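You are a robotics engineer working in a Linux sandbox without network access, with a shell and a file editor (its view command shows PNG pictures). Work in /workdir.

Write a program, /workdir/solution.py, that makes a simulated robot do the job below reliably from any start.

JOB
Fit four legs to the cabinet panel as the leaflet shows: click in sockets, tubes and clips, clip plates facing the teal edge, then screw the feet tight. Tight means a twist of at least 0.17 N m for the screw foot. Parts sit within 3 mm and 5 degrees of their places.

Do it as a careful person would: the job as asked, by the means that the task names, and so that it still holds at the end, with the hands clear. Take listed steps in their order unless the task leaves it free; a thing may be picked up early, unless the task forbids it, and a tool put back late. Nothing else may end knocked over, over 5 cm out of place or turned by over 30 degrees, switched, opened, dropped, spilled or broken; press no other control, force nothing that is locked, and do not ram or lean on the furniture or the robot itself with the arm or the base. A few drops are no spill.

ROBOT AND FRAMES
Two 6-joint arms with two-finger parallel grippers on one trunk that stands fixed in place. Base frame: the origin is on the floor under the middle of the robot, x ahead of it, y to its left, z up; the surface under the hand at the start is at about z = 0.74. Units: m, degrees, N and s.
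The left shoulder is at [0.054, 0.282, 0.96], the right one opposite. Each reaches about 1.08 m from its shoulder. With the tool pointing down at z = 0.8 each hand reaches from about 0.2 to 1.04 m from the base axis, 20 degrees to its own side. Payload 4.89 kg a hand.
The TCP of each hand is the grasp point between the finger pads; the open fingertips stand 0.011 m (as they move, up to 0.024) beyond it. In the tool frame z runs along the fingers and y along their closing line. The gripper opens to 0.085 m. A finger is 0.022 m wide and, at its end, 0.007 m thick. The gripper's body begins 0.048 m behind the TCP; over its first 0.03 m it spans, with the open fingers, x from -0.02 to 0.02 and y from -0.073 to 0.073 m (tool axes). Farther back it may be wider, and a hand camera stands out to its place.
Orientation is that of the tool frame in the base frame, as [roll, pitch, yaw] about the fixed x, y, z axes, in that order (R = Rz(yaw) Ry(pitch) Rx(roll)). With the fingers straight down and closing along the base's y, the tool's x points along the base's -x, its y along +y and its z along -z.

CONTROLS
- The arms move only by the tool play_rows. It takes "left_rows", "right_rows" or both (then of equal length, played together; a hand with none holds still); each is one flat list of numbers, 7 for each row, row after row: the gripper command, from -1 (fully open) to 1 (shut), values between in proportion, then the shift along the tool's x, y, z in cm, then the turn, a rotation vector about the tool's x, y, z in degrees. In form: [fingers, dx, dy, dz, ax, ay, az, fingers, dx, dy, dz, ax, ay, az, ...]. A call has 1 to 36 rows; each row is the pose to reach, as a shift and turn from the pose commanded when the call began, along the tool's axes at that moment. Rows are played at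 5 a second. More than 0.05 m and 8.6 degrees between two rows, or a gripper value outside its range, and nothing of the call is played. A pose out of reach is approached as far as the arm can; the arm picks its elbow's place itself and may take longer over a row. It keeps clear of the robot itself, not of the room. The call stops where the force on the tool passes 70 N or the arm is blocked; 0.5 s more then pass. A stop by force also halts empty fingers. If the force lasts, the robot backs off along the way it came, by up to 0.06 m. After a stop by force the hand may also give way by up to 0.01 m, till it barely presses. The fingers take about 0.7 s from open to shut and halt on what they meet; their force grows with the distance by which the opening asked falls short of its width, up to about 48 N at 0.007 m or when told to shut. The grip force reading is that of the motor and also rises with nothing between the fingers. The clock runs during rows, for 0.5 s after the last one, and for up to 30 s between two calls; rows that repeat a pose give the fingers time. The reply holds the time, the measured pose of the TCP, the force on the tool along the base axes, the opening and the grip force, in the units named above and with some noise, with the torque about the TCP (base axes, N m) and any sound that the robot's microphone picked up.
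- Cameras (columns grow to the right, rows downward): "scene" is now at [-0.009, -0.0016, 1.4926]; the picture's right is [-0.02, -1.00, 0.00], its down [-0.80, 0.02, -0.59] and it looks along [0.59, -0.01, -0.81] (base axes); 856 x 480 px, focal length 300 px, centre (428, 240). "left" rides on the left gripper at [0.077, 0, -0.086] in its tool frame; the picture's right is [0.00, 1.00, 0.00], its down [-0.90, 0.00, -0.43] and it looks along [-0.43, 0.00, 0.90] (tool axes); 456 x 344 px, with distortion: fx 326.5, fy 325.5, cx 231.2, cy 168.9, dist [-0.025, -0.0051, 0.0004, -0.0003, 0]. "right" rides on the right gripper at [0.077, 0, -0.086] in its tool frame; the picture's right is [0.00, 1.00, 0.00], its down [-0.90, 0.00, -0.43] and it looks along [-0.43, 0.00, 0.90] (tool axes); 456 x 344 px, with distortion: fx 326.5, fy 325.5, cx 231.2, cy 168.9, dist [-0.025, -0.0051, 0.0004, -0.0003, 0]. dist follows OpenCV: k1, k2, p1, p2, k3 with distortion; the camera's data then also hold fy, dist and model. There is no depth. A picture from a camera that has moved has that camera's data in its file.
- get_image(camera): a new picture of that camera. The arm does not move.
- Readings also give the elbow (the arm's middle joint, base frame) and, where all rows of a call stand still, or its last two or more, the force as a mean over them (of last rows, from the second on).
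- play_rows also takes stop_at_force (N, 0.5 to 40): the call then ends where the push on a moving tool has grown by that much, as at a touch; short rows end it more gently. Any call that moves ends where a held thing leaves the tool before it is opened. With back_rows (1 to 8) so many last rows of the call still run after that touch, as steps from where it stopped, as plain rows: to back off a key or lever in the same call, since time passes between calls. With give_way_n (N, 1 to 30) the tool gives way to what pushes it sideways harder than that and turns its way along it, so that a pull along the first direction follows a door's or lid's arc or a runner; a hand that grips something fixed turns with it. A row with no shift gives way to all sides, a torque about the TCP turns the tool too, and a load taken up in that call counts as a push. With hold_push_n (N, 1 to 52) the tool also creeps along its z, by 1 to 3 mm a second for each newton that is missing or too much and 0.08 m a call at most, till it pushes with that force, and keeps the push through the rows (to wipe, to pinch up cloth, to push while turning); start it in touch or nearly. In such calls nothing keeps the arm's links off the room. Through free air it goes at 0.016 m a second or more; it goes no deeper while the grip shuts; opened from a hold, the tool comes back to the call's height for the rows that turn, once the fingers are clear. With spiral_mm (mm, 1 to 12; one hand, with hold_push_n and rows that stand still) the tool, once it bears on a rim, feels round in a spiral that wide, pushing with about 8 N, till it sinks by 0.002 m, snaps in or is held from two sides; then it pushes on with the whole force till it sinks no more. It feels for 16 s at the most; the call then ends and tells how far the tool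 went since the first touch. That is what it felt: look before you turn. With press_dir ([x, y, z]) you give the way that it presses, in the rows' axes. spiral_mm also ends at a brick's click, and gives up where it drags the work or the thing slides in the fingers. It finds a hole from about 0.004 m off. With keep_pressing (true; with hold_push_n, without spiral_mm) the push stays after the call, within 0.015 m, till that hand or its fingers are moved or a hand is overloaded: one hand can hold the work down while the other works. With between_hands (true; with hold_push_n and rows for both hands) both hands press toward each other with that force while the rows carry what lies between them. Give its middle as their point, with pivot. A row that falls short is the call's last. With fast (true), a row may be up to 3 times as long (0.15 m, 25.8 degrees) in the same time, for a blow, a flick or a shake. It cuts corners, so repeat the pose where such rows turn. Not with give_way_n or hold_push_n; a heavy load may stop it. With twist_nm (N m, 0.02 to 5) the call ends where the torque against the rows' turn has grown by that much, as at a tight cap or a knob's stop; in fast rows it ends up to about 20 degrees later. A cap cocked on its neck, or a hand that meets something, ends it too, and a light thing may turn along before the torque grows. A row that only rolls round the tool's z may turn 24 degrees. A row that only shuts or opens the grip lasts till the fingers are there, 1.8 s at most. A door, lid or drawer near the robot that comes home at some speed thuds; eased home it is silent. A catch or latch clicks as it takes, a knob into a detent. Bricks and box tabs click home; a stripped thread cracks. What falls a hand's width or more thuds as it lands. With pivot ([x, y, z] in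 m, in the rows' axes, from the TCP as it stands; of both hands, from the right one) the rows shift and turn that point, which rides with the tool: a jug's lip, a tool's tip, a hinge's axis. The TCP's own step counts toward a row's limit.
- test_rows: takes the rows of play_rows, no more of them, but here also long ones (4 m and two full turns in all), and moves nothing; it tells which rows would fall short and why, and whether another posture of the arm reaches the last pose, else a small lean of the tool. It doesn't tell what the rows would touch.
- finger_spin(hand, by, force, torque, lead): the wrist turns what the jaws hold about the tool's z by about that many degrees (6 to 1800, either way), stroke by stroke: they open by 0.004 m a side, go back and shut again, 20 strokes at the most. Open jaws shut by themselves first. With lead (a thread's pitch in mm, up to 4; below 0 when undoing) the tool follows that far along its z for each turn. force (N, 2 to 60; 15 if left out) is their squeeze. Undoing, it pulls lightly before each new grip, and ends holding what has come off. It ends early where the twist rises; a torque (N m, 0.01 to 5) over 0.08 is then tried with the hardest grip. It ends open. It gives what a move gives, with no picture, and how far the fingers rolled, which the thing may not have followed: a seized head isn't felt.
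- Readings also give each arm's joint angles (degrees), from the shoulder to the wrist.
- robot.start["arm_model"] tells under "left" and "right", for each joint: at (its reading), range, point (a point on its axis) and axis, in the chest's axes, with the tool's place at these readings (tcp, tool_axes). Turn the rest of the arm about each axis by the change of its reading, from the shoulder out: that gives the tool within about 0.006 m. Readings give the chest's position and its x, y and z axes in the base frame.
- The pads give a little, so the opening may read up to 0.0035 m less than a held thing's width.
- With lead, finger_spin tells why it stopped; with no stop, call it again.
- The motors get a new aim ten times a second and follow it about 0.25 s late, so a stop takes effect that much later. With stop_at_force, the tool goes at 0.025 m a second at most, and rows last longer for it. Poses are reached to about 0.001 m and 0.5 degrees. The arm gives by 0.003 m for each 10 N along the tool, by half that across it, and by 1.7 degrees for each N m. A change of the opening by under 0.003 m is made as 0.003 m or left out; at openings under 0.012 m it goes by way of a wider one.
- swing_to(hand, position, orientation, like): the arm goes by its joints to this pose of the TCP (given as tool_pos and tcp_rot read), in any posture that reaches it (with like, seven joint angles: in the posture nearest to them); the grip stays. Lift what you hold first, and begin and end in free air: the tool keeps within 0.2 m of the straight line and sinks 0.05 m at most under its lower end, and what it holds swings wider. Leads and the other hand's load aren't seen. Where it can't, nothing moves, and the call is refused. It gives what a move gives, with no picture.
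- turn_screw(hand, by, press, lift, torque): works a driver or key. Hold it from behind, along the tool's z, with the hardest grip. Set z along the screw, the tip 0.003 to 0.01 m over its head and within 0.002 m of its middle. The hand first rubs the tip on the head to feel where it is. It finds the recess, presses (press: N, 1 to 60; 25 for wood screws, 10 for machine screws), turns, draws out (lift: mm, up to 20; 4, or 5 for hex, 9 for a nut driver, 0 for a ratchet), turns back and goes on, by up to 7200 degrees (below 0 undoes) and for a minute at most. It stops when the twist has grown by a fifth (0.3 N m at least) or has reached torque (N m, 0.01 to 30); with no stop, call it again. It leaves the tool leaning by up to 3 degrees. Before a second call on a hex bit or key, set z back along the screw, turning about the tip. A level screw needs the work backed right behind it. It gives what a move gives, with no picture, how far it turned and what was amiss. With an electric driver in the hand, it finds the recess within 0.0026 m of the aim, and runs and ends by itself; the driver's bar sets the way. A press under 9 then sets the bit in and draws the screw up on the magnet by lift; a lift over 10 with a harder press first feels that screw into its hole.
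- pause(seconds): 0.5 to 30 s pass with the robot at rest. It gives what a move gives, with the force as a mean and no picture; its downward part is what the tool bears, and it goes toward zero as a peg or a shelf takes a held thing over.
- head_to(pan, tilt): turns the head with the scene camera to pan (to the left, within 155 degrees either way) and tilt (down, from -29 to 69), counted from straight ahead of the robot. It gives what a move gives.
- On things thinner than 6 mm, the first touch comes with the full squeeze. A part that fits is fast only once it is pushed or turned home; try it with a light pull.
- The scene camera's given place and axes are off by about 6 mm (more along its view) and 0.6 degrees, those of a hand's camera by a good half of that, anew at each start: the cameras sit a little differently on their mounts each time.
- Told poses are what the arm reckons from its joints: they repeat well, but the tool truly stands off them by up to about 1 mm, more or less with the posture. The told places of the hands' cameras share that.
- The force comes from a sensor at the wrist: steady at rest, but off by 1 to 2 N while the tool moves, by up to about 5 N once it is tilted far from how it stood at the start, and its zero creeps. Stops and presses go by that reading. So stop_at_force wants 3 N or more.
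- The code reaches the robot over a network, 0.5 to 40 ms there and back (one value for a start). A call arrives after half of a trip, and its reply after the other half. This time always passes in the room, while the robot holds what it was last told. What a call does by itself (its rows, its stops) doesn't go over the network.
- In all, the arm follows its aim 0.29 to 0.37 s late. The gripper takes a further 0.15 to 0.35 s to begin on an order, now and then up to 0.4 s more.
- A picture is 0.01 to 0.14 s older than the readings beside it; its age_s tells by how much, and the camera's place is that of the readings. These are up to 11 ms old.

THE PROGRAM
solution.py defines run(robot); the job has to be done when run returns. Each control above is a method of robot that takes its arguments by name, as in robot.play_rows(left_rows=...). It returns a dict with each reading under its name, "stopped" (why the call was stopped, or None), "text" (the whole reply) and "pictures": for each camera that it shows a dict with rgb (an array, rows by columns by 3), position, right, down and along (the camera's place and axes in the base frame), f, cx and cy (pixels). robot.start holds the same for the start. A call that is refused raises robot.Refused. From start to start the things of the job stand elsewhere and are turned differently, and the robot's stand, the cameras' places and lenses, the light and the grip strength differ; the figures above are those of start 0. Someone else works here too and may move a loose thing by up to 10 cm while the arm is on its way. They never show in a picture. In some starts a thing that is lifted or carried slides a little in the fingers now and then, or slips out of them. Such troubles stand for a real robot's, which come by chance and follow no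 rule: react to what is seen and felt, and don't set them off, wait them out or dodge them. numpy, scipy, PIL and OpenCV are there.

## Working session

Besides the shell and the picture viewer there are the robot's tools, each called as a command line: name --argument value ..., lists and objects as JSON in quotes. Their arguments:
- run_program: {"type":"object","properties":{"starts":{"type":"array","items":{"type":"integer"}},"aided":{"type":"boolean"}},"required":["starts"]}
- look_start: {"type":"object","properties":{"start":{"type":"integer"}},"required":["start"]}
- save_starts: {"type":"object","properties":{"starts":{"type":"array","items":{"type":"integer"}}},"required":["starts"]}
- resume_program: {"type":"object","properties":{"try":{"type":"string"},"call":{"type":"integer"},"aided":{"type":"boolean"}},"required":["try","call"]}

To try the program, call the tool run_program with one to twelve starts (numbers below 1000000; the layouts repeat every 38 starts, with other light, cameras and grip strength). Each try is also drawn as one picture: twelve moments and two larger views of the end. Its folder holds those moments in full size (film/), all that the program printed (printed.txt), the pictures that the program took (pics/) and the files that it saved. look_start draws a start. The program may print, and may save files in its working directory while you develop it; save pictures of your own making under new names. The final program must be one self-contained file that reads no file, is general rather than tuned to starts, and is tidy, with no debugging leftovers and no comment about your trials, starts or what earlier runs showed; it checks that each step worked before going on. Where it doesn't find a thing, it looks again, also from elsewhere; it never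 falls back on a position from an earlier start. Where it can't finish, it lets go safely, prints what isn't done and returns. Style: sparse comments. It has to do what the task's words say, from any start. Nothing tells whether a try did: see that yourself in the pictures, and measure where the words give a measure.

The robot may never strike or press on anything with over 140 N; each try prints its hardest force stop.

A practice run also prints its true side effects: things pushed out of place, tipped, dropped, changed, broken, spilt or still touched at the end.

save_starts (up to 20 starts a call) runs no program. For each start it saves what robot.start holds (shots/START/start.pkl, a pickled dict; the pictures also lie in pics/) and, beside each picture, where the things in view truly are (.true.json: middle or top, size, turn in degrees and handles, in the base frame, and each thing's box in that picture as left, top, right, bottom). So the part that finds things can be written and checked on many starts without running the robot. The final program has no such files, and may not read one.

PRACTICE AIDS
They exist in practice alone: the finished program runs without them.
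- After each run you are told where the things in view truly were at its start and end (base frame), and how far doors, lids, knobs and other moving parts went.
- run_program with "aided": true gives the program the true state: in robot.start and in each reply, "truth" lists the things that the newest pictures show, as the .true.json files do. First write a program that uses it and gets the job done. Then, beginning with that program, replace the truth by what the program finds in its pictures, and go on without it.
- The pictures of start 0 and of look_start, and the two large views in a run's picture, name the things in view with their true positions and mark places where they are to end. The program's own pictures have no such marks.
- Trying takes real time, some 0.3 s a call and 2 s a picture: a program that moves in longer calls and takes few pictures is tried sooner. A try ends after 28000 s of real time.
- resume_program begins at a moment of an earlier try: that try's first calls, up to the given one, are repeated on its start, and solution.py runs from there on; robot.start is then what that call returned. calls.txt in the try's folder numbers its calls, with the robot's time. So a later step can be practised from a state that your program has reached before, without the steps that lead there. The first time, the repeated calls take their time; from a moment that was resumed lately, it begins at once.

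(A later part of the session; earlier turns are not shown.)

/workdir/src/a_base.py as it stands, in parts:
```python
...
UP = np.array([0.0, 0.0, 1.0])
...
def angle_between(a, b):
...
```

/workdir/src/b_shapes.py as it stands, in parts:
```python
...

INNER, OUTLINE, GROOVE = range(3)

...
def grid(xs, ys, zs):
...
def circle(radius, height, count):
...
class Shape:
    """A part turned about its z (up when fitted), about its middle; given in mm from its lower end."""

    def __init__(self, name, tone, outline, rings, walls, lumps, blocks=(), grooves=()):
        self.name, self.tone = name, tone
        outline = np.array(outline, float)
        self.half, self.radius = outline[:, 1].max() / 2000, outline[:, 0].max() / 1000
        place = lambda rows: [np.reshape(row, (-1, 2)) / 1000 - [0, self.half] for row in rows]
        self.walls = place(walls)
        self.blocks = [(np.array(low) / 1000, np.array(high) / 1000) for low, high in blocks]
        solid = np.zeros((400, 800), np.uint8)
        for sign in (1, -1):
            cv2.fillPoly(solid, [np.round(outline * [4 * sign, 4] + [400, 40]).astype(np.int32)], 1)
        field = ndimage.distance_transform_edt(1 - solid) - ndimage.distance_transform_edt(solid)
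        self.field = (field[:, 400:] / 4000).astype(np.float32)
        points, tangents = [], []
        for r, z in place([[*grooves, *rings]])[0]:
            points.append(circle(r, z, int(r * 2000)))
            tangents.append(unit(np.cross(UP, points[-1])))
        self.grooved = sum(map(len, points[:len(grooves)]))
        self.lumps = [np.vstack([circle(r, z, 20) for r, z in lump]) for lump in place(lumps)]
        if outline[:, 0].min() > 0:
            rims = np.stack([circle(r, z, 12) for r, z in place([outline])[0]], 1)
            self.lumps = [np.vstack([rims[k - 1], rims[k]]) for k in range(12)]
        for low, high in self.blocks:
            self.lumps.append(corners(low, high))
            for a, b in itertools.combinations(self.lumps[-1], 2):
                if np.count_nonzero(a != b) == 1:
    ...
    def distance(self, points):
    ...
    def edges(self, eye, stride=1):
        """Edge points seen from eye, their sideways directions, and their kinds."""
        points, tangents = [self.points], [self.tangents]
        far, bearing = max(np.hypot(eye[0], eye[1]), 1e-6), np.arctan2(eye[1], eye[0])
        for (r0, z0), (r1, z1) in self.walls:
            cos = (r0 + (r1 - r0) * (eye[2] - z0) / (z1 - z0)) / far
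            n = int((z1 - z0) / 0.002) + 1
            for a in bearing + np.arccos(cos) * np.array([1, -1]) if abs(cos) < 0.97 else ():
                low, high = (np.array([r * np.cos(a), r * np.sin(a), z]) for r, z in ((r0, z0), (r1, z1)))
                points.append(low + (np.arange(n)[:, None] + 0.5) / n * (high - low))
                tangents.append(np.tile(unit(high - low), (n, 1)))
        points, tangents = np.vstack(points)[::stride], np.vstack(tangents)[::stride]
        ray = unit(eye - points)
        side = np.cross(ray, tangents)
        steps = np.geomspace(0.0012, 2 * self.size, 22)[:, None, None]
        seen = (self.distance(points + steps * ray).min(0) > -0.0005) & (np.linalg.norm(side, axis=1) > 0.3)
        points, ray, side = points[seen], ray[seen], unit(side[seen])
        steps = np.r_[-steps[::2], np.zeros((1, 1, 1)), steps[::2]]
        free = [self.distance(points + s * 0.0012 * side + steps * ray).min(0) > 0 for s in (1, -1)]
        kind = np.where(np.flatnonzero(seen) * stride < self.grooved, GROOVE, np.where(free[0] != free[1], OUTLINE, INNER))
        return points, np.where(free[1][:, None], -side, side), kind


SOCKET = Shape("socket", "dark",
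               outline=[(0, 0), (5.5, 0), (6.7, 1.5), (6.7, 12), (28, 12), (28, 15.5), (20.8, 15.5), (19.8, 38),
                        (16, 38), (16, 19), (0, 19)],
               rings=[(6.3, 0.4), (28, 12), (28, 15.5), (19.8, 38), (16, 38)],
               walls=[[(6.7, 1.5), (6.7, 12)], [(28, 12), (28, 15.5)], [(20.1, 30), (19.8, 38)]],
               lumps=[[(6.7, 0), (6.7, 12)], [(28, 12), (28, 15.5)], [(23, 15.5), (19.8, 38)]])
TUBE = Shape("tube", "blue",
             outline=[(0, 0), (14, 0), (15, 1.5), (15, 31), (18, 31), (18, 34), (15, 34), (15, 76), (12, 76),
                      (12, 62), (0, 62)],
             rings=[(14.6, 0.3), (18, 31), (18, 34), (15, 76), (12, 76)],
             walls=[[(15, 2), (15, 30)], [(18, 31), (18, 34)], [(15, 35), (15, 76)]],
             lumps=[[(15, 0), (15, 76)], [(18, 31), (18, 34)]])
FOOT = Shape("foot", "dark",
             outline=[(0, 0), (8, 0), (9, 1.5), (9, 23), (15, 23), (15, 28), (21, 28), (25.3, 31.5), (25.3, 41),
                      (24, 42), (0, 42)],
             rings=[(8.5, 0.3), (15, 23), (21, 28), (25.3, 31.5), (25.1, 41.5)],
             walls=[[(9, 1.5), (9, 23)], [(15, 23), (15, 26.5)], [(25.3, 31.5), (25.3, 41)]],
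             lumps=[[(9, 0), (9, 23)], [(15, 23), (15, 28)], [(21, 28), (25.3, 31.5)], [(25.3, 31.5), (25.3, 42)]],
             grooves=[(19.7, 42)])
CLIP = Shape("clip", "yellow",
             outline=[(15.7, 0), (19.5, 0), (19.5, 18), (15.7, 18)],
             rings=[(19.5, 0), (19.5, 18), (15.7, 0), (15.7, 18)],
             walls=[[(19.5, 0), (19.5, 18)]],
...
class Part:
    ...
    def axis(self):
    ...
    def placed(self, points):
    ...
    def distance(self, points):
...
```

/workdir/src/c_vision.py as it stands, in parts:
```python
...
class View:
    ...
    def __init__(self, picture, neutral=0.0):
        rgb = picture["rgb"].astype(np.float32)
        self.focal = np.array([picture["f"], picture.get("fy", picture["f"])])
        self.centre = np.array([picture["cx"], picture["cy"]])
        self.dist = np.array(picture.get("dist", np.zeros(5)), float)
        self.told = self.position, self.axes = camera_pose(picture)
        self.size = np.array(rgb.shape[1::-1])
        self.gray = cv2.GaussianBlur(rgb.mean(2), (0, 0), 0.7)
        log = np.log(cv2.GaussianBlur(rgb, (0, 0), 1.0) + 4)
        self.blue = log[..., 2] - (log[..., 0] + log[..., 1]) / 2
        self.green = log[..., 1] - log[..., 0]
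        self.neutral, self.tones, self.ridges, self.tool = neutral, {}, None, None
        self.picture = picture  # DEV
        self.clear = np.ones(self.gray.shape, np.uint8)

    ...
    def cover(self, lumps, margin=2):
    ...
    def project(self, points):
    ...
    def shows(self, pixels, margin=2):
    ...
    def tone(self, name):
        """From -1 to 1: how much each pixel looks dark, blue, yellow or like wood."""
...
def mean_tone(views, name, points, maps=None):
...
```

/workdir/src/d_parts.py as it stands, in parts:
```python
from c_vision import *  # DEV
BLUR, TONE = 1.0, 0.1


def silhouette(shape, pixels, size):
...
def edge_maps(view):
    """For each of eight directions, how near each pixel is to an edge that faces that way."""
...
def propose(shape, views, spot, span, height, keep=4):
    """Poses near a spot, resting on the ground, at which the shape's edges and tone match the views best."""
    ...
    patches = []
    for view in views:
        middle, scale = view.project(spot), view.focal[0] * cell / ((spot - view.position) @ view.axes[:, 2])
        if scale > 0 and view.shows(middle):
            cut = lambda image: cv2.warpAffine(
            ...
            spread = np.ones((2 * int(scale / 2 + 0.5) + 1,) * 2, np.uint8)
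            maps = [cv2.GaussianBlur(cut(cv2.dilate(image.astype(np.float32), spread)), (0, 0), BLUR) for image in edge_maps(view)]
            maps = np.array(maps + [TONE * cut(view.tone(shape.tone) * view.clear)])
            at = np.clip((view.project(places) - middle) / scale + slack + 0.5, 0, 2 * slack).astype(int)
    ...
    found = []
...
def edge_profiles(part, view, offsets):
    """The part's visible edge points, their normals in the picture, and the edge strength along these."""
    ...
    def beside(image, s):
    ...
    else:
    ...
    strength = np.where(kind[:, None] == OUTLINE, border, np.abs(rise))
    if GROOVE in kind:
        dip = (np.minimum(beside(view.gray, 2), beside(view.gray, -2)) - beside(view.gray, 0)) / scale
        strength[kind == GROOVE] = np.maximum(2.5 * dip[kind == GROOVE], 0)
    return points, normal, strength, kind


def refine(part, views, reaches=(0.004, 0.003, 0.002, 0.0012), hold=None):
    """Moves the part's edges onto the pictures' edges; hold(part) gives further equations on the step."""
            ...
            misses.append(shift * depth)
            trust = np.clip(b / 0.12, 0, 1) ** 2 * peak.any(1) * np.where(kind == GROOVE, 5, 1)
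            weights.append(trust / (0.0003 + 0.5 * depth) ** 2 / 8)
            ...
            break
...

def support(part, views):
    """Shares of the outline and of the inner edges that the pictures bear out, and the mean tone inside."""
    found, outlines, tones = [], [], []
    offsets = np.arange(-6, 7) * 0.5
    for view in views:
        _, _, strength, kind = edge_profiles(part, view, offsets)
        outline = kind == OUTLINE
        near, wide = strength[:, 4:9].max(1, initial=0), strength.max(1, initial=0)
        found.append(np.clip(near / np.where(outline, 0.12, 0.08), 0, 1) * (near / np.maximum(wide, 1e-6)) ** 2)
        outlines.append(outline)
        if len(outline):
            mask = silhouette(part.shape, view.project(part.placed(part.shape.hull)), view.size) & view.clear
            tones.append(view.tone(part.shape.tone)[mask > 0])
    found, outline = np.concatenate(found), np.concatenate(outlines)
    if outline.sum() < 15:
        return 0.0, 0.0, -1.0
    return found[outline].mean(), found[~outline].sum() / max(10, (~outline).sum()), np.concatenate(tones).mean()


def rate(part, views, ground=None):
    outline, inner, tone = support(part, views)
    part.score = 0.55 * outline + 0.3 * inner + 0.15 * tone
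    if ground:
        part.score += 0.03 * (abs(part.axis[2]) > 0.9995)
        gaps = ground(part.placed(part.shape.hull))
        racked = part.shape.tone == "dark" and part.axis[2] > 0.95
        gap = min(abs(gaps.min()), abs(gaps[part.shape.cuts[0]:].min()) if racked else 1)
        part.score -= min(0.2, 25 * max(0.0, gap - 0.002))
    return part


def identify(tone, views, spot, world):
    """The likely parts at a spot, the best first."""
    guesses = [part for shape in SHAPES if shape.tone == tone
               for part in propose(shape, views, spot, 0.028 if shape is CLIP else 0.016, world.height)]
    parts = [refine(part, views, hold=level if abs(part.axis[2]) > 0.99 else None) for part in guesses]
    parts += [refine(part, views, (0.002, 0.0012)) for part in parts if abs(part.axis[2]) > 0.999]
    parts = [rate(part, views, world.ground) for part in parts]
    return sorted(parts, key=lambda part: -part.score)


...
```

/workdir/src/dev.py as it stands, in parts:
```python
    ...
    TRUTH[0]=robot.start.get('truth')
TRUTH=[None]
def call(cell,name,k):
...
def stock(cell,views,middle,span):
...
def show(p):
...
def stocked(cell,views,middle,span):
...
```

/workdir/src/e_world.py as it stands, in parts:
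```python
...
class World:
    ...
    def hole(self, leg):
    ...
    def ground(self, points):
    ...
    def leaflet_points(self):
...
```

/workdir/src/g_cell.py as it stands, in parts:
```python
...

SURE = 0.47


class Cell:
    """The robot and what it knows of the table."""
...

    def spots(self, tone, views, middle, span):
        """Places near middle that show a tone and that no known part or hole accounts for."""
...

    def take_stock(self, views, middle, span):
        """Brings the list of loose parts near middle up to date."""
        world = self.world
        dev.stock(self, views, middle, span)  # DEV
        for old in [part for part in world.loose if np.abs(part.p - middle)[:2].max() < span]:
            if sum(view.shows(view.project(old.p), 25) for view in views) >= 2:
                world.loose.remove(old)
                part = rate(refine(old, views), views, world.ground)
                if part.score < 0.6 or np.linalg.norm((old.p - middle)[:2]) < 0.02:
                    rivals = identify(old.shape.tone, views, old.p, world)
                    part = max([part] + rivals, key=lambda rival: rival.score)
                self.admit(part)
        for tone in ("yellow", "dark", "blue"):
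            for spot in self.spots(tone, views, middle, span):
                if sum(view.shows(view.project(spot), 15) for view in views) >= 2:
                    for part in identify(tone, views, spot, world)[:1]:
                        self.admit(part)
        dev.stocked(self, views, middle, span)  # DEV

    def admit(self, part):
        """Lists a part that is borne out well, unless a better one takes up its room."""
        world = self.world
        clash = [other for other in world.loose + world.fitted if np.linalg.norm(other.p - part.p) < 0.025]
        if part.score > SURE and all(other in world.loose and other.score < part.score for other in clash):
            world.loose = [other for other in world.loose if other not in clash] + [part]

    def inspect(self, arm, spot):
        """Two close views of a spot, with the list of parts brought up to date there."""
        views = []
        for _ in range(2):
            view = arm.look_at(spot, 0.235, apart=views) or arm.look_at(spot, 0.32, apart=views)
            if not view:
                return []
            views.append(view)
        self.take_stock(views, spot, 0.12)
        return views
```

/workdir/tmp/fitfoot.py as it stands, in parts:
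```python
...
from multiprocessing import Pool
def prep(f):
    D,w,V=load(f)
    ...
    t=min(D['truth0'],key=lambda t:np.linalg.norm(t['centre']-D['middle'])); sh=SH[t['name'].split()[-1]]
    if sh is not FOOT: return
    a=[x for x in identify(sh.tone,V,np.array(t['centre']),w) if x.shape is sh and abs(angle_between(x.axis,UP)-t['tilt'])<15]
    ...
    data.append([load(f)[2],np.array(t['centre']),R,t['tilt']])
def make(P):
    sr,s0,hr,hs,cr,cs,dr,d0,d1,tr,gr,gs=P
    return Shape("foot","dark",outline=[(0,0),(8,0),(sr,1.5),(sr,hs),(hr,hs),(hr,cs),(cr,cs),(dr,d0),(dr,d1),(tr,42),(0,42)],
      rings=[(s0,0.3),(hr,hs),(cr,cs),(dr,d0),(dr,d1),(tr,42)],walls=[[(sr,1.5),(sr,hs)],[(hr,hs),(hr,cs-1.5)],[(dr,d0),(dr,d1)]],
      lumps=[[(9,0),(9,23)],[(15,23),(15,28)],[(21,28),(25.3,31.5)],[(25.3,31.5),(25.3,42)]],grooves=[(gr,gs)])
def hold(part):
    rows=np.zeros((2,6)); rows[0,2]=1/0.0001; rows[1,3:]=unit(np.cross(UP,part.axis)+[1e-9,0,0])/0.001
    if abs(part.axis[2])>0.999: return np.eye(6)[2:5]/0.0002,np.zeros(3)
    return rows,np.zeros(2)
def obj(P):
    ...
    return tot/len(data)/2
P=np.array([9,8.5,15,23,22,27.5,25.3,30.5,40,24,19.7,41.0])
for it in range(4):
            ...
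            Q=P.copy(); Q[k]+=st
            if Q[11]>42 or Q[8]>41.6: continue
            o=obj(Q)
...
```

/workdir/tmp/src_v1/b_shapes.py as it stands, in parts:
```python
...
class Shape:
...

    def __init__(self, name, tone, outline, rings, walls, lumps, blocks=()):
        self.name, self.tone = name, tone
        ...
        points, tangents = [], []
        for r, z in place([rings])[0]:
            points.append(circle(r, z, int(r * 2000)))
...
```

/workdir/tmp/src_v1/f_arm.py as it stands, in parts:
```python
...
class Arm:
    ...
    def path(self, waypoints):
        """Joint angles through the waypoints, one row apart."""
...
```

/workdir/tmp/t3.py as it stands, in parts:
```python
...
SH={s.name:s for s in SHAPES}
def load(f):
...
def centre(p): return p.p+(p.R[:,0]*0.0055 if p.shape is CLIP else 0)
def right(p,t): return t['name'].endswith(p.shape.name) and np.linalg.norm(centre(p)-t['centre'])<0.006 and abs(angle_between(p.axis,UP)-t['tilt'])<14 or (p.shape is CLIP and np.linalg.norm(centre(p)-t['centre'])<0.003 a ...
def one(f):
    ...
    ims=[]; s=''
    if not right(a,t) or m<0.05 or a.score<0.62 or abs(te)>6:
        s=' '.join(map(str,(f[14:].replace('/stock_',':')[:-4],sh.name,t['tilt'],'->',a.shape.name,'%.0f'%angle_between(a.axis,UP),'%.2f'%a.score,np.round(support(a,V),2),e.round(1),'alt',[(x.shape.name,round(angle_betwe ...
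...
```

```bash
cd /workdir; python - <<'E'
def sub(f,a,b,n=1):
    s=open(f).read(); assert a in s,(f,a); open(f,'w').write(s.replace(a,b,n))
f='src/b_shapes.py'
s=open(f).read()
a=s.index('FOOT = Shape'); b=s.index('CLIP = Shape')
s=s[:a]+'''FOOT = Shape("foot", "dark",
             outline=[(0, 0), (7.7, 0), (9.3, 1.5), (9.3, 22.5), (15.3, 22.5), (15.3, 27.5), (22, 27.5), (25.5, 30.2),
                      (25.5, 40.5), (23.7, 42), (20, 42), (18, 40.5), (0, 40.5)],
             rings=[(19.3, 40.8), (7.7, 0.3), (15.3, 22.5), (25.5, 30.2), (25.5, 40.5), (23.7, 42)],
             walls=[[(9.3, 1.5), (9.3, 22.5)], [(15.3, 22.5), (15.3, 26.5)], [(25.5, 30.2), (25.5, 40.5)]],
             lumps=[[(9, 0), (9, 23)], [(15, 23), (15, 28)], [(22, 27.5), (25.5, 30.2)], [(25.5, 30.2), (25.5, 42)]])
'''+s[b:]
open(f,'w').write(s)
sub(f,", blocks=(), grooves=()):",", blocks=()):")
sub(f,"place([[*grooves, *rings]])","place([rings])")
sub(f,"self.grooved = sum(map(len, points[:len(grooves)]))","self.marked = len(points[0])")
sub(f,"self.grooved, GROOVE","self.marked, MARK")
sub(f,"INNER, OUTLINE, GROOVE","INNER, OUTLINE, MARK")
sub(f,"rings=[(6.3, 0.4), (28, 12), (28, 15.5), (19.8, 38), (16, 38)]","rings=[(16, 38), (6.3, 0.4), (28, 12), (28, 15.5), (19.8, 38)]")
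sub(f,"rings=[(14.6, 0.3), (18, 31), (18, 34), (15, 76), (12, 76)]","rings=[(12, 76), (14.6, 0.3), (18, 31), (18, 34), (15, 76)]")
sub(f,"rings=[(19.5, 0), (19.5, 18), (15.7, 0), (15.7, 18)]","rings=[(15.7, 18), (19.5, 0), (19.5, 18), (15.7, 0)]")
sub(f,"""kind = np.where(np.flatnonzero(seen) * stride < self.marked, MARK, np.where(free[0] != free[1], OUTLINE, INNER))""",
"""kind = np.where(free[0] != free[1], OUTLINE, np.where(np.flatnonzero(seen) * stride < self.marked, MARK, INNER))""")
sub(f,'''"""A part turned about its z (up when fitted), about its middle; given in mm from its lower end."""''','''"""A part turned about its z (up when fitted), in mm from its lower end; the first ring is its telltale mark."""''')
f='src/d_parts.py'
sub(f,"""    if GROOVE in kind:
        dip = (np.minimum(beside(view.gray, 2), beside(view.gray, -2)) - beside(view.gray, 0)) / scale
        strength[kind == GROOVE] = np.maximum(2.5 * dip[kind == GROOVE], 0)
""","""    if part.shape is FOOT and MARK in kind:
        a, b = ((beside(view.gray, s) - beside(view.gray, 0)) / scale for s in (2, -2))
        thin = 2.5 * np.maximum(np.minimum(a, b), 0) + 1.5 * np.maximum(-np.maximum(a, b), 0)
        strength[kind == MARK] = thin[kind == MARK]
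""")
sub(f,"np.where(kind == GROOVE, 5, 1)","np.where(kind == MARK, 2.5, 1)")
s=open(f).read()
a=s.index('def support'); b=s.index('def identify')
s=s[:a]+'''def support(part, views):
    """How well the pictures bear out the outline, inner edges, mark and tone, and how many edges are left over."""
    found, kinds, tones, left = [], [], [], []
    offsets = np.arange(-6, 7) * 0.5
    for view in views:
        points, _, strength, kind = edge_profiles(part, view, offsets)
        near, wide = strength[:, 4:9].max(1, initial=0), strength.max(1, initial=0)
        found.append(np.clip(near / np.where(kind == OUTLINE, 0.1, 0.07), 0, 1) * (near / np.maximum(wide, 1e-6)) ** 2)
        kinds.append(kind)
        if len(kind):
            mask = silhouette(part.shape, view.project(part.placed(part.shape.hull)), view.size) & view.clear
            tones.append(view.tone(part.shape.tone)[mask > 0])
            rest, reach = mask.copy(), int(0.002 * view.focal[0] / np.linalg.norm(part.p - view.position)) + 1
            for x, y in np.round(view.project(points)).astype(int):
                cv2.circle(rest, (x, y), reach, 0, -1)
            left.append(sum(ridge[rest > 0].sum() for ridge in edge_maps(view)) / np.sqrt(mask.sum() + 1) / 10)
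    found, kind = np.concatenate(found), np.concatenate(kinds)
    if (kind == OUTLINE).sum() < 15:
        return np.array([0, 0, 0, -1, 1])
    shares = [(found[kind == k].sum() + 4) / ((kind == k).sum() + 8) for k in (OUTLINE, INNER, MARK)]
    return np.array([*shares, np.concatenate(tones).mean(), np.mean(left)])


def misfit(part, ground):
    gaps = ground(part.placed(part.shape.hull))
    racked = part.shape.tone == "dark" and part.axis[2] > 0.95
    gap = min(abs(gaps.min()), abs(gaps[part.shape.cuts[0]:].min()) if racked else 1)
    return min(0.2, 25 * max(0.0, gap - 0.002))


def rate(part, views, ground=None):
    part.score = support(part, views) @ [0.5, 0.2, 0.15, 0.15, 0]
    if ground:
        part.score += 0.03 * (abs(part.axis[2]) > 0.9995) - misfit(part, ground)
    return part


'''+s[b:]
open(f,'w').write(s)
E
cat > tmp/feat.py <<'E'
import sys; sys.path.insert(0,'tmp')
from t3 import *
from multiprocessing import Pool
def one(f):
    D,w,V=load(f); rng=np.random.default_rng(1); out=[]
    T=[t for t in D['truth0'] if t['name'].split()[-1] in SH]
    if D['span']>0.2: T=[t for t in T if np.abs(t['centre']-D['middle'])[:2].max()<0.3 and sum(v.shows(v.project(np.array(t['centre'])),15) for v in V)>=2][::2]
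    else: T=[min(T,key=lambda t:np.linalg.norm(t['centre']-D['middle']))]
    for t in T:
        sh=SH[t['name'].split()[-1]]
        r=identify(sh.tone,V,np.array(t['centre'])+rng.normal(0,0.004,3),w)
        out.append((f,D['span'],t,[(a.shape.name,angle_between(a.axis,UP),right(a,t),np.linalg.norm(centre(a)-t['centre']),[*support(a,V),misfit(a,w.ground),abs(a.axis[2])>0.9995]) for a in r]))
    return out
R=sum(Pool(2).map(one,sorted(glob.glob('runs/01[56]*/stock*.pkl')),1),[])
pickle.dump(R,open('tmp/feat.pkl','wb'))
E
time python tmp/feat.py
cat > tmp/feat2.py <<'E'
import pickle,numpy as np
from scipy.optimize import minimize
np.set_printoptions(precision=2,suppress=True,linewidth=200)
R=pickle.load(open('tmp/feat.pkl','rb'))
names=['socket','tube','clip','foot']
def X(h): return np.r_[np.array(h[4],float),[h[0]==n for n in names]]
for span in (0,1):
  for n in names:
    for lab in (1,0):
        A=np.array([h[4] for f,s,t,H in R for h in H if (s>0.2)==span and h[0]==n and h[2]==lab and (lab==0 or h[3]<0.004)],float)
        print(span,n,lab,len(A),A.mean(0),A.std(0)[:5])
print('no right:',[(f[14:],t['name'],t['tilt']) for f,s,t,H in R if not any(h[2] for h in H)])
G=[(np.array([X(h) for h in H]),np.array([h[2] for h in H])) for f,s,t,H in R if any(h[2] for h in H)]
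def loss(w):
    l=0
    for x,y in G:
        z=x@w; l+=np.log(1+np.exp(-z[y].max()))+np.log(1+np.exp(z[~y])).sum() 
    return l+0.003*w@w
w=minimize(loss,np.r_[10,3,3,3,-3,-10,0,-10,-10,-10,-10.]).x
print(w)
for (f,s,t,H) in R:
    if any(h[2] for h in H):
        z=np.array([X(h)@w for h in H]); y=np.array([h[2] for h in H]); 
        if z[y].max()<0.5 or z[~y].max(initial=-9)>z[y].max()-2: k=np.where(y,-99,z).argmax(); print(f[14:],s,t['name'],t['tilt'],z[y].max().round(1),H[k][0],round(H[k][1]),round(H[k][3]*1e3),z[k].round(1))
E
python tmp/feat2.py
```

```text
0 socket 1 114 [0.82 0.58 0.51 0.84 1.02 0.   0.57] [0.1  0.07 0.09 0.09 0.2 ]
0 socket 0 624 [0.57 0.48 0.5  0.59 1.35 0.06 0.38] [0.13 0.11 0.08 0.2  0.37]
0 tube 1 95 [0.74 0.62 0.62 0.5  0.79 0.   0.19] [0.12 0.2  0.17 0.25 0.2 ]
0 tube 0 292 [0.43 0.48 0.46 0.27 0.71 0.04 0.6 ] [0.12 0.12 0.07 0.23 0.22]
0 clip 1 131 [0.79 0.67 0.88 0.27 0.13 0.   0.85] [0.11 0.11 0.02 0.19 0.05]
0 clip 0 52 [0.66 0.51 0.85 0.04 0.17 0.   0.85] [0.07 0.08 0.09 0.12 0.11]
0 foot 1 130 [0.88 0.57 0.79 0.59 0.27 0.   0.58] [0.08 0.09 0.13 0.25 0.25]
0 foot 0 579 [0.58 0.45 0.48 0.7  0.94 0.05 0.42] [0.12 0.11 0.09 0.17 0.22]
1 socket 1 73 [0.79 0.7  0.62 0.83 0.77 0.   0.66] [0.06 0.1  0.08 0.09 0.13]
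1 socket 0 413 [0.62 0.5  0.51 0.6  0.87 0.06 0.39] [0.1  0.1  0.07 0.17 0.22]
1 tube 1 30 [0.66 0.58 0.71 0.59 0.68 0.   0.2 ] [0.1  0.14 0.15 0.2  0.17]
1 tube 0 66 [0.45 0.54 0.45 0.32 0.58 0.03 0.7 ] [0.11 0.08 0.09 0.19 0.12]
1 clip 1 57 [0.75 0.68 0.94 0.07 0.03 0.   0.95] [0.1  0.06 0.02 0.1  0.02]
1 clip 0 14 [ 0.65  0.58  0.92 -0.15  0.04  0.    0.86] [0.03 0.06 0.03 0.05 0.02]
1 foot 1 73 [0.9  0.67 0.76 0.58 0.21 0.   0.64] [0.06 0.03 0.13 0.21 0.09]
1 foot 0 388 [0.65 0.52 0.45 0.73 0.64 0.05 0.44] [0.12 0.09 0.1  0.17 0.14]
no right: []
[ 21.38  11.77  11.07   7.3   -3.69 -32.89   1.97 -32.68 -29.33 -37.26 -35.31]
11/stock_0070.pkl 0.12 screw foot 92 -0.5 socket 84 19 -9.9
11/stock_0102.pkl 0.12 leg socket 110 -2.7 socket 180 5 -9.1
0/stock_0132.pkl 0.12 leg tube 90 0.4 tube 0 24 -13.2
14/stock_0082.pkl 0.12 leg socket 0 -0.8 foot 0 8 -8.0
22/stock_0058.pkl 0.12 leg socket 0 0.3 foot 179 18 -9.7
22/stock_0082.pkl 0.12 leg socket 0 -0.2 foot 2 8 -9.6
30/stock_0088.pkl 0.12 leg tube 90 0.1 tube 105 9 -11.4
32/stock_0052.pkl 0.3 leg socket 28 -0.2 socket 0 1 1.7
32/stock_0058.pkl 0.12 leg socket 28 0.1 socket 0 1 -1.2
34/stock_0052.pkl 0.3 screw foot 7 -3.9 foot 23 5 -6.9
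34/stock_0052.pkl 0.3 leg socket 0 -0.1 foot 180 10 -7.3
34/stock_0052.pkl 0.3 screw foot 0 -1.5 socket 1 11 -4.0
34/stock_0058.pkl 0.12 leg socket 0 -0.8 socket 149 8 -9.1
34/stock_0102.pkl 0.12 leg socket 0 0.5 socket 17 2 -5.6
5/stock_0026.pkl 0.3 leg socket 28 -0.0 socket 0 3 2.0
5/stock_0102.pkl 0.12 leg socket 28 0.2 socket 0 2 0.5
5/stock_0132.pkl 0.12 leg tube 90 -1.5 tube 78 14 -7.1
7/stock_0026.pkl 0.3 leg socket 28 0.3 socket 0 3 1.2
7/stock_0058.pkl 0.12 leg socket 0 -0.4 foot 180 16 -8.0
real	2m12.234s
user	4m18.945s
sys	0m0.747s
```

```bash
cd /workdir; python tmp/t4.py 5:102 14:82 11:102 22:58
```

```text
[0.357, 0.507, 0.759] 28 [0.358 0.508 0.759] 25.801488509043292
[0.355, -0.325, 0.773] 0 [ 0.355 -0.324  0.773] 0.6565949809580157
[0.451, 0.269, 0.766] 110 [0.45  0.27  0.765] 109.9867248314785
[0.249, -0.395, 0.759] 0 [ 0.249 -0.394  0.758] 0.0026945759053756406
```

View /workdir/tmp/m.png

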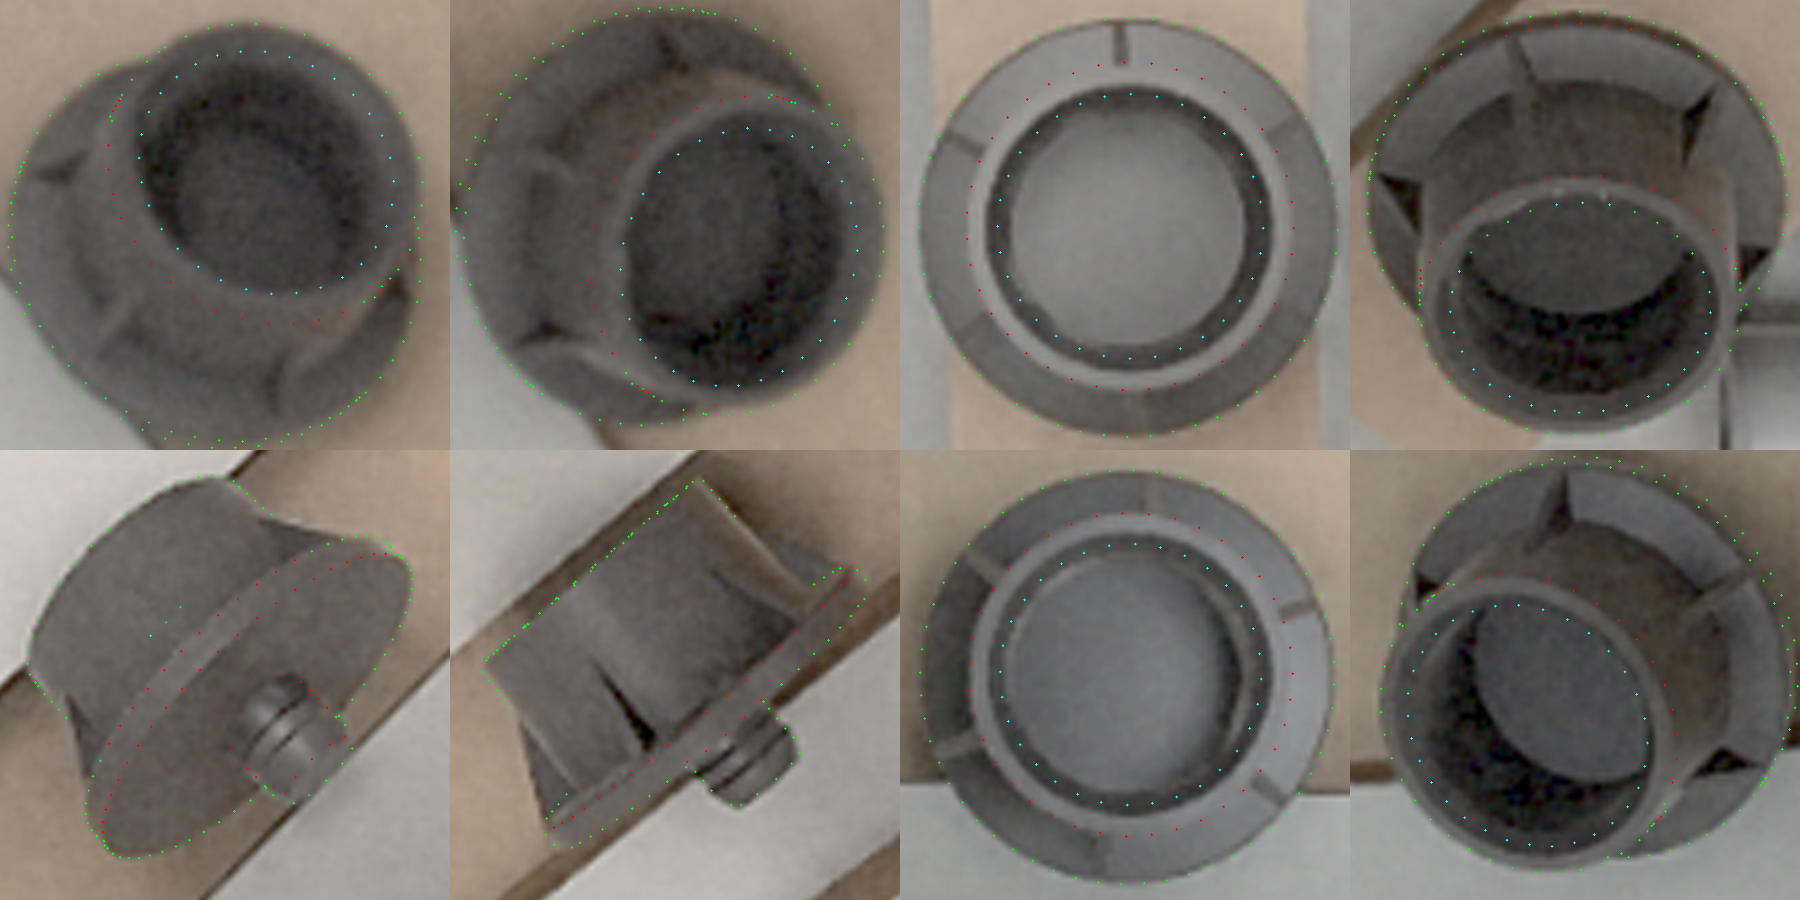

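```bash
cd /workdir; python - <<'E'
s=open('tmp/fitfoot.py').read()
a=s.index('def make'); b=s.index('def hold')
s=s[:a]+'''def make(P):
    if SHP is SOCKET:
        pr,pe,fr,f0,f1,br,tr,mr,ir,i1,i0=P
        return Shape("socket","dark",outline=[(0,0),(5.5,0),(pr,1.5),(pr,f0),(fr,f0),(fr,f1),(br,f1),(tr,38),(mr,38),(ir,i1),(ir,i0),(0,i0)],
          rings=[(mr,38),(pe,0.4),(fr,f0),(fr,f1),(br,f1),(tr,38),(ir,i1),(ir,i0)],walls=[[(pr,1.5),(pr,f0)],[(fr,f0),(fr,f1)],[(tr,30),(tr,38)]],lumps=[[(6.7, 0), (6.7, 12)], [(28, 12), (28, 15.5)], [(23, 15.5), (19.8, 38)]])
    r,e,cr,c0,c1,tr,mr,ms=P
    return Shape("tube","blue",outline=[(0,0),(e,0),(r,1.5),(r,c0),(cr,c0),(cr,c1),(r,c1),(r,75),(tr,76),(mr,76),(mr,62),(0,62)],
          rings=[(mr,ms),(e,0.3),(cr,c0),(cr,c1),(tr,76)],walls=[[(r,2),(r,30)],[(cr,c0),(cr,c1)],[(r,35),(r,76)]],lumps=[[(15, 0), (15, 76)], [(18, 31), (18, 34)]])
'''+s[b:]
s=s.replace("sh is not FOOT","sh is not SHP").replace("def prep","SHP=SH[sys.argv[1]]\ndef prep")
s=s.replace("P=np.array([9,8.5,15,23,22,27.5,25.3,30.5,40,24,19.7,41.0])","P=np.array([6.7,6.3,28,12,15.5,20,19.8,17.3,15.4,35.5,16.5] if SHP is SOCKET else [15,14.6,18,31,34,15,12,76.])")
s=s.replace("if Q[11]>42 or Q[8]>41.6: continue","if SHP is TUBE and Q[7]>76: continue")
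open('tmp/fit2.py','w').write(s)
E
python tmp/fit2.py socket; python tmp/fit2.py tube
```

```text
0.703430590458056 [ 7.2  5.8 28.  11.7 15.8 20.8 19.8 17.6 15.1 35.2 17.6]
0.7042031874581284 [ 7.2  5.8 28.  11.7 15.8 20.8 19.8 17.6 15.1 35.2 17.9]
0.7040743008829918 [ 7.2  5.8 28.  11.7 15.8 20.8 19.8 17.6 15.1 35.5 17.9]
0.7042700262403322 [ 7.2  5.8 28.  11.7 15.8 20.8 19.8 17.6 15.1 35.5 17.9]
0.5650104755295262 [15.  13.8 17.7 31.  34.  13.9 11.2 76. ]
0.5663394396299577 [15.  13.8 17.7 31.  34.  13.9 12.  76. ]
0.5670208154725217 [15.  13.8 17.7 31.  34.  13.9 12.  76. ]
0.5671168871823639 [15.  13.8 17.7 31.  34.  13.9 12.  76. ]
```

```bash
cd /workdir; python - <<'E'
def sub(f,a,b,n=1):
    s=open(f).read(); assert a in s,(f,a); open(f,'w').write(s.replace(a,b,n))
f='src/b_shapes.py'
s=open(f).read()
a=s.index('SOCKET = Shape'); b=s.index('FOOT = Shape')
s=s[:a]+'''SOCKET = Shape("socket", "dark",
               outline=[(0, 0), (5.8, 0), (7, 1.5), (7, 11.8), (28, 11.8), (28, 15.7), (20.6, 15.7), (19.8, 38),
                        (17.5, 38), (15.2, 35.5), (15.2, 18), (0, 18)],
               rings=[(17.5, 38), (5.8, 0.4), (28, 11.8), (28, 15.7), (20.7, 15.8), (19.8, 38), (15.2, 35.5), (15.1, 18)],
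               walls=[[(7, 1.5), (7, 11.8)], [(28, 11.8), (28, 15.7)], [(20.1, 30), (19.8, 38)]],
               lumps=[[(7, 0), (7, 12)], [(28, 12), (28, 15.5)], [(23, 15.5), (19.8, 38)]])
TUBE = Shape("tube", "blue",
             outline=[(0, 0), (13.8, 0), (15, 1.5), (15, 31), (17.8, 31), (17.8, 34), (15, 34), (15, 75), (14, 76),
                      (12, 76), (12, 62), (0, 62)],
             rings=[(12, 76), (14, 0.3), (17.8, 31), (17.8, 34), (14.2, 75.8)],
             walls=[[(15, 2), (15, 30)], [(17.8, 31), (17.8, 34)], [(15, 35), (15, 75)]],
             lumps=[[(15, 0), (15, 76)], [(18, 31), (18, 34)]])
'''+s[b:]
open(f,'w').write(s)
sub(f,"""        return points, np.where(free[1][:, None], -side, side), kind""","""        inward = np.where(kind == MARK, (side * points)[:, :2].sum(1) < 0, free[1])
        return points, np.where(inward[:, None], -side, side), kind""")
f='src/d_parts.py'
sub(f,"""    if part.shape is FOOT and MARK in kind:
""","""    if part.shape in (SOCKET, TUBE):
        strength[kind == MARK] = np.maximum(rise, -0.3 * rise)[kind == MARK]
    elif part.shape is FOOT and MARK in kind:
""")
E
python tmp/feat.py; python tmp/feat2.py | tail -n +9
```

```text
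1 socket 1 77 [0.78 0.67 0.81 0.82 0.37 0.   0.74] [0.08 0.04 0.16 0.09 0.08]
1 socket 0 407 [0.61 0.49 0.49 0.6  0.7  0.06 0.4 ] [0.1  0.08 0.09 0.17 0.34]
1 tube 1 29 [0.69 0.58 0.69 0.59 0.7  0.   0.21] [0.09 0.15 0.18 0.2  0.13]
1 tube 0 68 [0.45 0.54 0.41 0.33 0.63 0.03 0.65] [0.12 0.07 0.13 0.18 0.11]
1 clip 1 57 [0.75 0.68 0.94 0.07 0.03 0.   0.95] [0.1  0.06 0.02 0.1  0.02]
1 clip 0 14 [ 0.65  0.58  0.92 -0.15  0.04  0.    0.86] [0.03 0.07 0.03 0.05 0.02]
1 foot 1 73 [0.9  0.67 0.76 0.58 0.21 0.   0.64] [0.06 0.03 0.13 0.21 0.09]
1 foot 0 388 [0.65 0.52 0.45 0.73 0.64 0.05 0.44] [0.12 0.09 0.1  0.17 0.14]
no right: []
[ 15.61  16.41  13.46   7.17  -4.46 -25.79   1.61 -33.66 -29.42 -37.66 -34.32]
11/stock_0026.pkl 0.3 leg socket 110 -0.6 socket 87 2 -5.2
11/stock_0070.pkl 0.12 screw foot 92 -0.5 socket 83 11 -9.9
11/stock_0102.pkl 0.12 leg socket 110 -3.5 socket 54 1 -9.6
0/stock_0070.pkl 0.12 screw foot 59 0.3 foot 178 6 -10.7
1/stock_0132.pkl 0.12 leg tube 0 -0.1 tube 180 3 -7.8
22/stock_0132.pkl 0.12 leg tube 0 -0.0 tube 179 11 -7.7
30/stock_0088.pkl 0.12 leg tube 90 0.1 tube 90 11 -6.5
32/stock_0126.pkl 0.12 leg socket 110 0.3 foot 180 7 -8.1
34/stock_0052.pkl 0.3 screw foot 7 -2.7 foot 23 5 -5.6
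34/stock_0052.pkl 0.3 screw foot 0 -1.0 socket 0 9 -7.3
5/stock_0070.pkl 0.12 screw foot 59 0.2 foot 155 12 -10.1
5/stock_0132.pkl 0.12 leg tube 90 -0.0 tube 102 10 -8.7
7/stock_0082.pkl 0.12 leg socket 110 0.4 socket 0 12 -9.2
```

```bash
cd /workdir; python - <<'E'
import pickle,numpy as np
np.set_printoptions(precision=2,suppress=True,linewidth=200)
R=pickle.load(open('tmp/feat.pkl','rb'))
w=np.array([0.34,0.28,0.24,0.14,-0.08,-0.5,0.03])
for n in ['socket','tube','clip','foot']:
  for span in (0,1):
    pos=[max(np.array(h[4],float)@w for h in H if h[2]) for f,s,t,H in R if t['name'].endswith(n) and (s>0.2)==span]
    neg=[np.array(h[4],float)@w for f,s,t,H in R for h in H if h[0]==n and not h[2] and (s>0.2)==span]
    print(n,span,np.percentile(pos,[0,5,20,50]),np.percentile(neg,[50,90,98,100]))
E
```

```text
socket 0 [0.58 0.67 0.72 0.77] [0.42 0.53 0.58 0.65]
socket 1 [0.64 0.68 0.69 0.79] [0.48 0.55 0.61 0.66]
tube 0 [0.55 0.56 0.59 0.63] [0.34 0.47 0.54 0.58]
tube 1 [0.61 0.63 0.66 0.67] [0.4  0.5  0.54 0.55]
clip 0 [0.77 0.79 0.82 0.83] [0.61 0.64 0.68 0.68]
clip 1 [0.75 0.76 0.77 0.78] [0.61 0.64 0.65 0.65]
foot 0 [0.66 0.68 0.73 0.75] [0.46 0.51 0.57 0.65]
foot 1 [0.6  0.66 0.73 0.76] [0.52 0.58 0.61 0.69]
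```

```bash
cd /workdir; python - <<'E'
def sub(f,a,b,n=1):
    s=open(f).read(); assert a in s,(f,a); open(f,'w').write(s.replace(a,b,n))
f='src/d_parts.py'
s=open(f).read()
a=s.index('def misfit')
s=s[:a]+'''def rate(part, views, ground=None):
    """Scores a part: above 0 where the pictures bear it out, and less where it floats or is sunk in the ground."""
    part.score = support(part, views) @ [0.34, 0.28, 0.24, 0.14, -0.08] - PAR[part.shape]
    if ground:
        gaps = ground(part.placed(part.shape.hull))
        racked = part.shape.tone == "dark" and part.axis[2] > 0.95
        gap = min(abs(gaps.min()), abs(gaps[part.shape.cuts[0]:].min()) if racked else 1)
        part.score += 0.03 * (abs(part.axis[2]) > 0.9995) - np.clip(12 * (gap - 0.002), 0, 0.1)
    return part


def settle(guess, views, ground):
    """The best fit from a guess; one that is nearly vertical is also tried as exactly so."""
    parts = [refine(guess, views, hold=level)] if abs(guess.axis[2]) > 0.99 else []
    parts.append(refine(parts[0], views, (0.002, 0.0012)) if parts else refine(guess, views))
    return max((rate(part, views, ground) for part in parts), key=lambda part: part.score)


def identify(tone, views, spot, world):
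    """The likely parts at a spot, the best first."""
    guesses = [part for shape in SHAPES if shape.tone == tone
               for part in propose(shape, views, spot, 0.024 if shape is CLIP else 0.018, world.height)]
    return sorted((settle(guess, views, world.ground) for guess in guesses), key=lambda part: -part.score)


def spots_of(tone, levels, views, xs, ys, known):
    """Places at these heights where the views agree on a tone outside the known parts, the strongest first."""
    maps = []
    for view in views:
        image = np.maximum(view.tone(tone), 0) * view.clear
        for part in known:
            if view.shows(view.project(part.p), -60):
                image *= 1 - silhouette(part.shape, view.project(part.placed(1.1 * part.shape.hull)), view.size)
        maps.append(cv2.GaussianBlur(image, (0, 0), 0.007 * view.focal[0] / (view.position[2] - TABLE)))
    points = grid(xs, ys, TABLE + np.array(levels)).reshape(len(xs), -1, 3)
    value, count = mean_tone(views, tone, points, maps)
    value = (value * count / (count + 0.3) * (count > 1)).reshape(len(xs), len(ys), -1)
    value = cv2.GaussianBlur(value.max(2), (0, 0), 1.2)
    peaks = np.argwhere((value == ndimage.maximum_filter(value, 7)) & (value > 0.17))
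    return [np.array([xs[i], ys[j], TABLE + 0.03]) for i, j in sorted(peaks, key=lambda ij: -value[tuple(ij)])]
'''
s=s.replace("BLUR, TONE = 1.0, 0.1\n","\nPAR = {SOCKET: 0.6, TUBE: 0.51, CLIP: 0.68, FOOT: 0.6}\n").replace("(0, 0), BLUR)","(0, 0), 1.0)").replace("TONE * cut","0.1 * cut")
open(f,'w').write(s)
f='src/g_cell.py'
s=open(f).read()
a=s.index('    def spots(self'); b=s.index('    def inspect')
s=s[:a]+'''    def take_stock(self, views, middle, span):
        """Brings the list of loose parts near middle up to date."""
        world = self.world
        dev.stock(self, views, middle, span)  # DEV
        in_view = lambda p, margin: sum(view.shows(view.project(p), margin) for view in views) >= 2
        for old in [part for part in world.loose if np.abs(part.p - middle)[:2].max() < span and in_view(part.p, 25)]:
            world.loose.remove(old)
            part = settle(old, views, world.ground)
            if part.score < SURE or np.linalg.norm((old.p - middle)[:2]) < 0.02:
                part = max([part] + identify(old.shape.tone, views, old.p, world), key=lambda rival: rival.score)
            self.admit(part)
        for view in views:
            view.cover([world.leaflet_points()])
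        xs, ys = middle[:2, None] + np.arange(-span, span, 0.004)
        for sign, levels, tone in SIGNS:
            for spot in spots_of(sign, levels, views, xs, ys, world.loose + world.fitted):
                column = spot + np.outer([-0.01, 0.005, 0.03, 0.06], UP)
                taken = any(part.distance(column).min() < 0.008 for part in world.loose + world.fitted)
                taken |= any(np.linalg.norm((world.hole(leg) - spot)[:2]) < 0.015 for leg in range(4))
                if in_view(spot, 15) and not taken:
                    for part in identify(tone, views, spot, world)[:1]:
                        dev.tried.append((sign, tone, spot, part))  # DEV
                        self.admit(part)
        dev.stocked(self, views, middle, span)  # DEV

    def admit(self, part):
        """Lists a part that is borne out, unless a better one takes up its room."""
        world = self.world
        core = part.placed(0.6 * part.shape.hull)
        clash = [other for other in world.loose + world.fitted
                 if np.linalg.norm(other.p - part.p) < 0.025 or other.distance(core).min() < -0.001]
        if part.score > LIKELY and all(other in world.loose and other.score < part.score for other in clash):
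            world.loose = [other for other in world.loose if other not in clash] + [part]

'''+s[b:]
s=s.replace("SURE = 0.47\n",'''LIKELY, SURE = -0.02, 0.06
# The tone to look for, its heights over the table, and the part's tone; a standing tube shows by its dark mouth.
SIGNS = [("yellow", (0.012, 0.024), "yellow"), ("dark", (0.018, 0.033), "dark"), ("blue", (0.018, 0.033), "blue"),
         ("dark", (0.074, 0.086), "blue")]
''')
open(f,'w').write(s)
sub('src/dev.py',"TRUTH=[None]","TRUTH=[None]; tried=[]")
sub('tmp/t3.py',"a.score<0.62","a.score<0.06")
E
cat > tmp/t6.py <<'E'
import sys; sys.path.insert(0,'tmp')
from t3 import *
from multiprocessing import Pool
dev.stock=dev.stocked=lambda *a:None
def one(f):
    D,w,V=load(f)
    if D['span']<0.2: return
    c=Cell.__new__(Cell); c.world=w; w.loose=[]; dev.tried.clear(); t0=time.time()
    c.take_stock(V,D['middle'],D['span'])
    T=[t for t in D['truth0'] if t['name'].split()[-1] in SH and (t['centre'][1]-w.panel[0][1])*(D['middle'][1]-w.panel[0][1])>0]
    s='%s %.0fs tried %d (%s)'%(f[14:],time.time()-t0,len(dev.tried),''.join(x[0][0] if x[0]==x[1] else 'm' for x in dev.tried))
    for t in T:
        if not any(right(p,t) for p in w.loose): s+='\n   MISS %s %s %s seen %d'%(t['name'],t['centre'],t['tilt'],sum(v.shows(v.project(np.array(t['centre'])),15) for v in V))
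    for p in w.loose:
        if not any(right(p,t) for t in D['truth0']): s+='\n   FALSE '+dev.show(p)
    return s
for s in Pool(2).map(one,sorted(glob.glob(sys.argv[1])),1):
    if s: print(s)
E
time python tmp/t6.py 'runs/01[56]*/stock_00[25]?.pkl'
```

```text
11/stock_0026.pkl 14s tried 14 (ydddddddddbbmm)
   MISS screw foot [0.362, 0.451, 0.757] 58 seen 1
11/stock_0052.pkl 17s tried 15 (ydddddddddddbbm)
0/stock_0026.pkl 12s tried 12 (yddddddddbbm)
0/stock_0052.pkl 15s tried 13 (ydddddddddbbm)
1/stock_0026.pkl 16s tried 14 (ydddddddddddbb)
1/stock_0052.pkl 16s tried 14 (yddddddddddbbm)
12/stock_0026.pkl 15s tried 16 (ydddddddddbmmmmm)
   MISS leg tube [0.313, 0.434, 0.763] 76 seen 1
12/stock_0052.pkl 13s tried 12 (ydddddddddbb)
14/stock_0026.pkl 16s tried 15 (yddddddddddbbmm)
   MISS screw foot [0.244, 0.28, 0.757] 60 seen 1
14/stock_0052.pkl 15s tried 14 (ydddddddddbmmm)
   MISS leg tube [0.254, -0.182, 0.758] 90 seen 2
2/stock_0026.pkl 13s tried 13 (yddddddddbbmm)
2/stock_0052.pkl 20s tried 19 (ydddddddddddbmmmmmm)
   MISS leg tube [0.294, -0.346, 0.758] 90 seen 1
22/stock_0026.pkl 15s tried 14 (ydddddddddbmmm)
   MISS leg tube [0.245, 0.217, 0.758] 84 seen 1
22/stock_0052.pkl 13s tried 12 (yddddddddbbm)
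   MISS leg socket [0.249, -0.395, 0.759] 0 seen 1
3/stock_0026.pkl 18s tried 16 (ydddddddddddbbmm)
3/stock_0052.pkl 11s tried 9 (yddddddbb)
30/stock_0026.pkl 13s tried 12 (yddddddddbmm)
   MISS leg tube [0.28, 0.3, 0.758] 90 seen 1
   MISS screw foot [0.304, 0.24, 0.757] 59 seen 2
30/stock_0052.pkl 12s tried 12 (yddddddddbbm)
   MISS screw foot [0.292, -0.292, 0.757] 59 seen 1
32/stock_0026.pkl 23s tried 21 (ydddddddddddddddbmmmm)
   MISS leg tube [0.31, 0.417, 0.762] 103 seen 2
32/stock_0052.pkl 15s tried 13 (yddddddddddbb)
34/stock_0026.pkl 14s tried 12 (ydddddddddbm)
   MISS leg tube [0.32, 0.415, 0.759] 84 seen 0
34/stock_0052.pkl 22s tried 19 (yydddddddddddddbbmm)
   MISS plinth clip [0.544, -0.411, 0.761] 0 seen 4
5/stock_0026.pkl 16s tried 14 (yddddddddddbbm)
   MISS leg socket [0.357, 0.507, 0.759] 28 seen 2
5/stock_0052.pkl 25s tried 22 (ydddddddddddddddbbmmmm)
7/stock_0026.pkl 19s tried 16 (ydddddddddddbbmm)
7/stock_0052.pkl 18s tried 17 (yddddddddddbbmmmm)
   MISS leg socket [0.318, -0.369, 0.759] 0 seen 1
real	3m35.008s
user	6m52.441s
sys	0m0.301s
```

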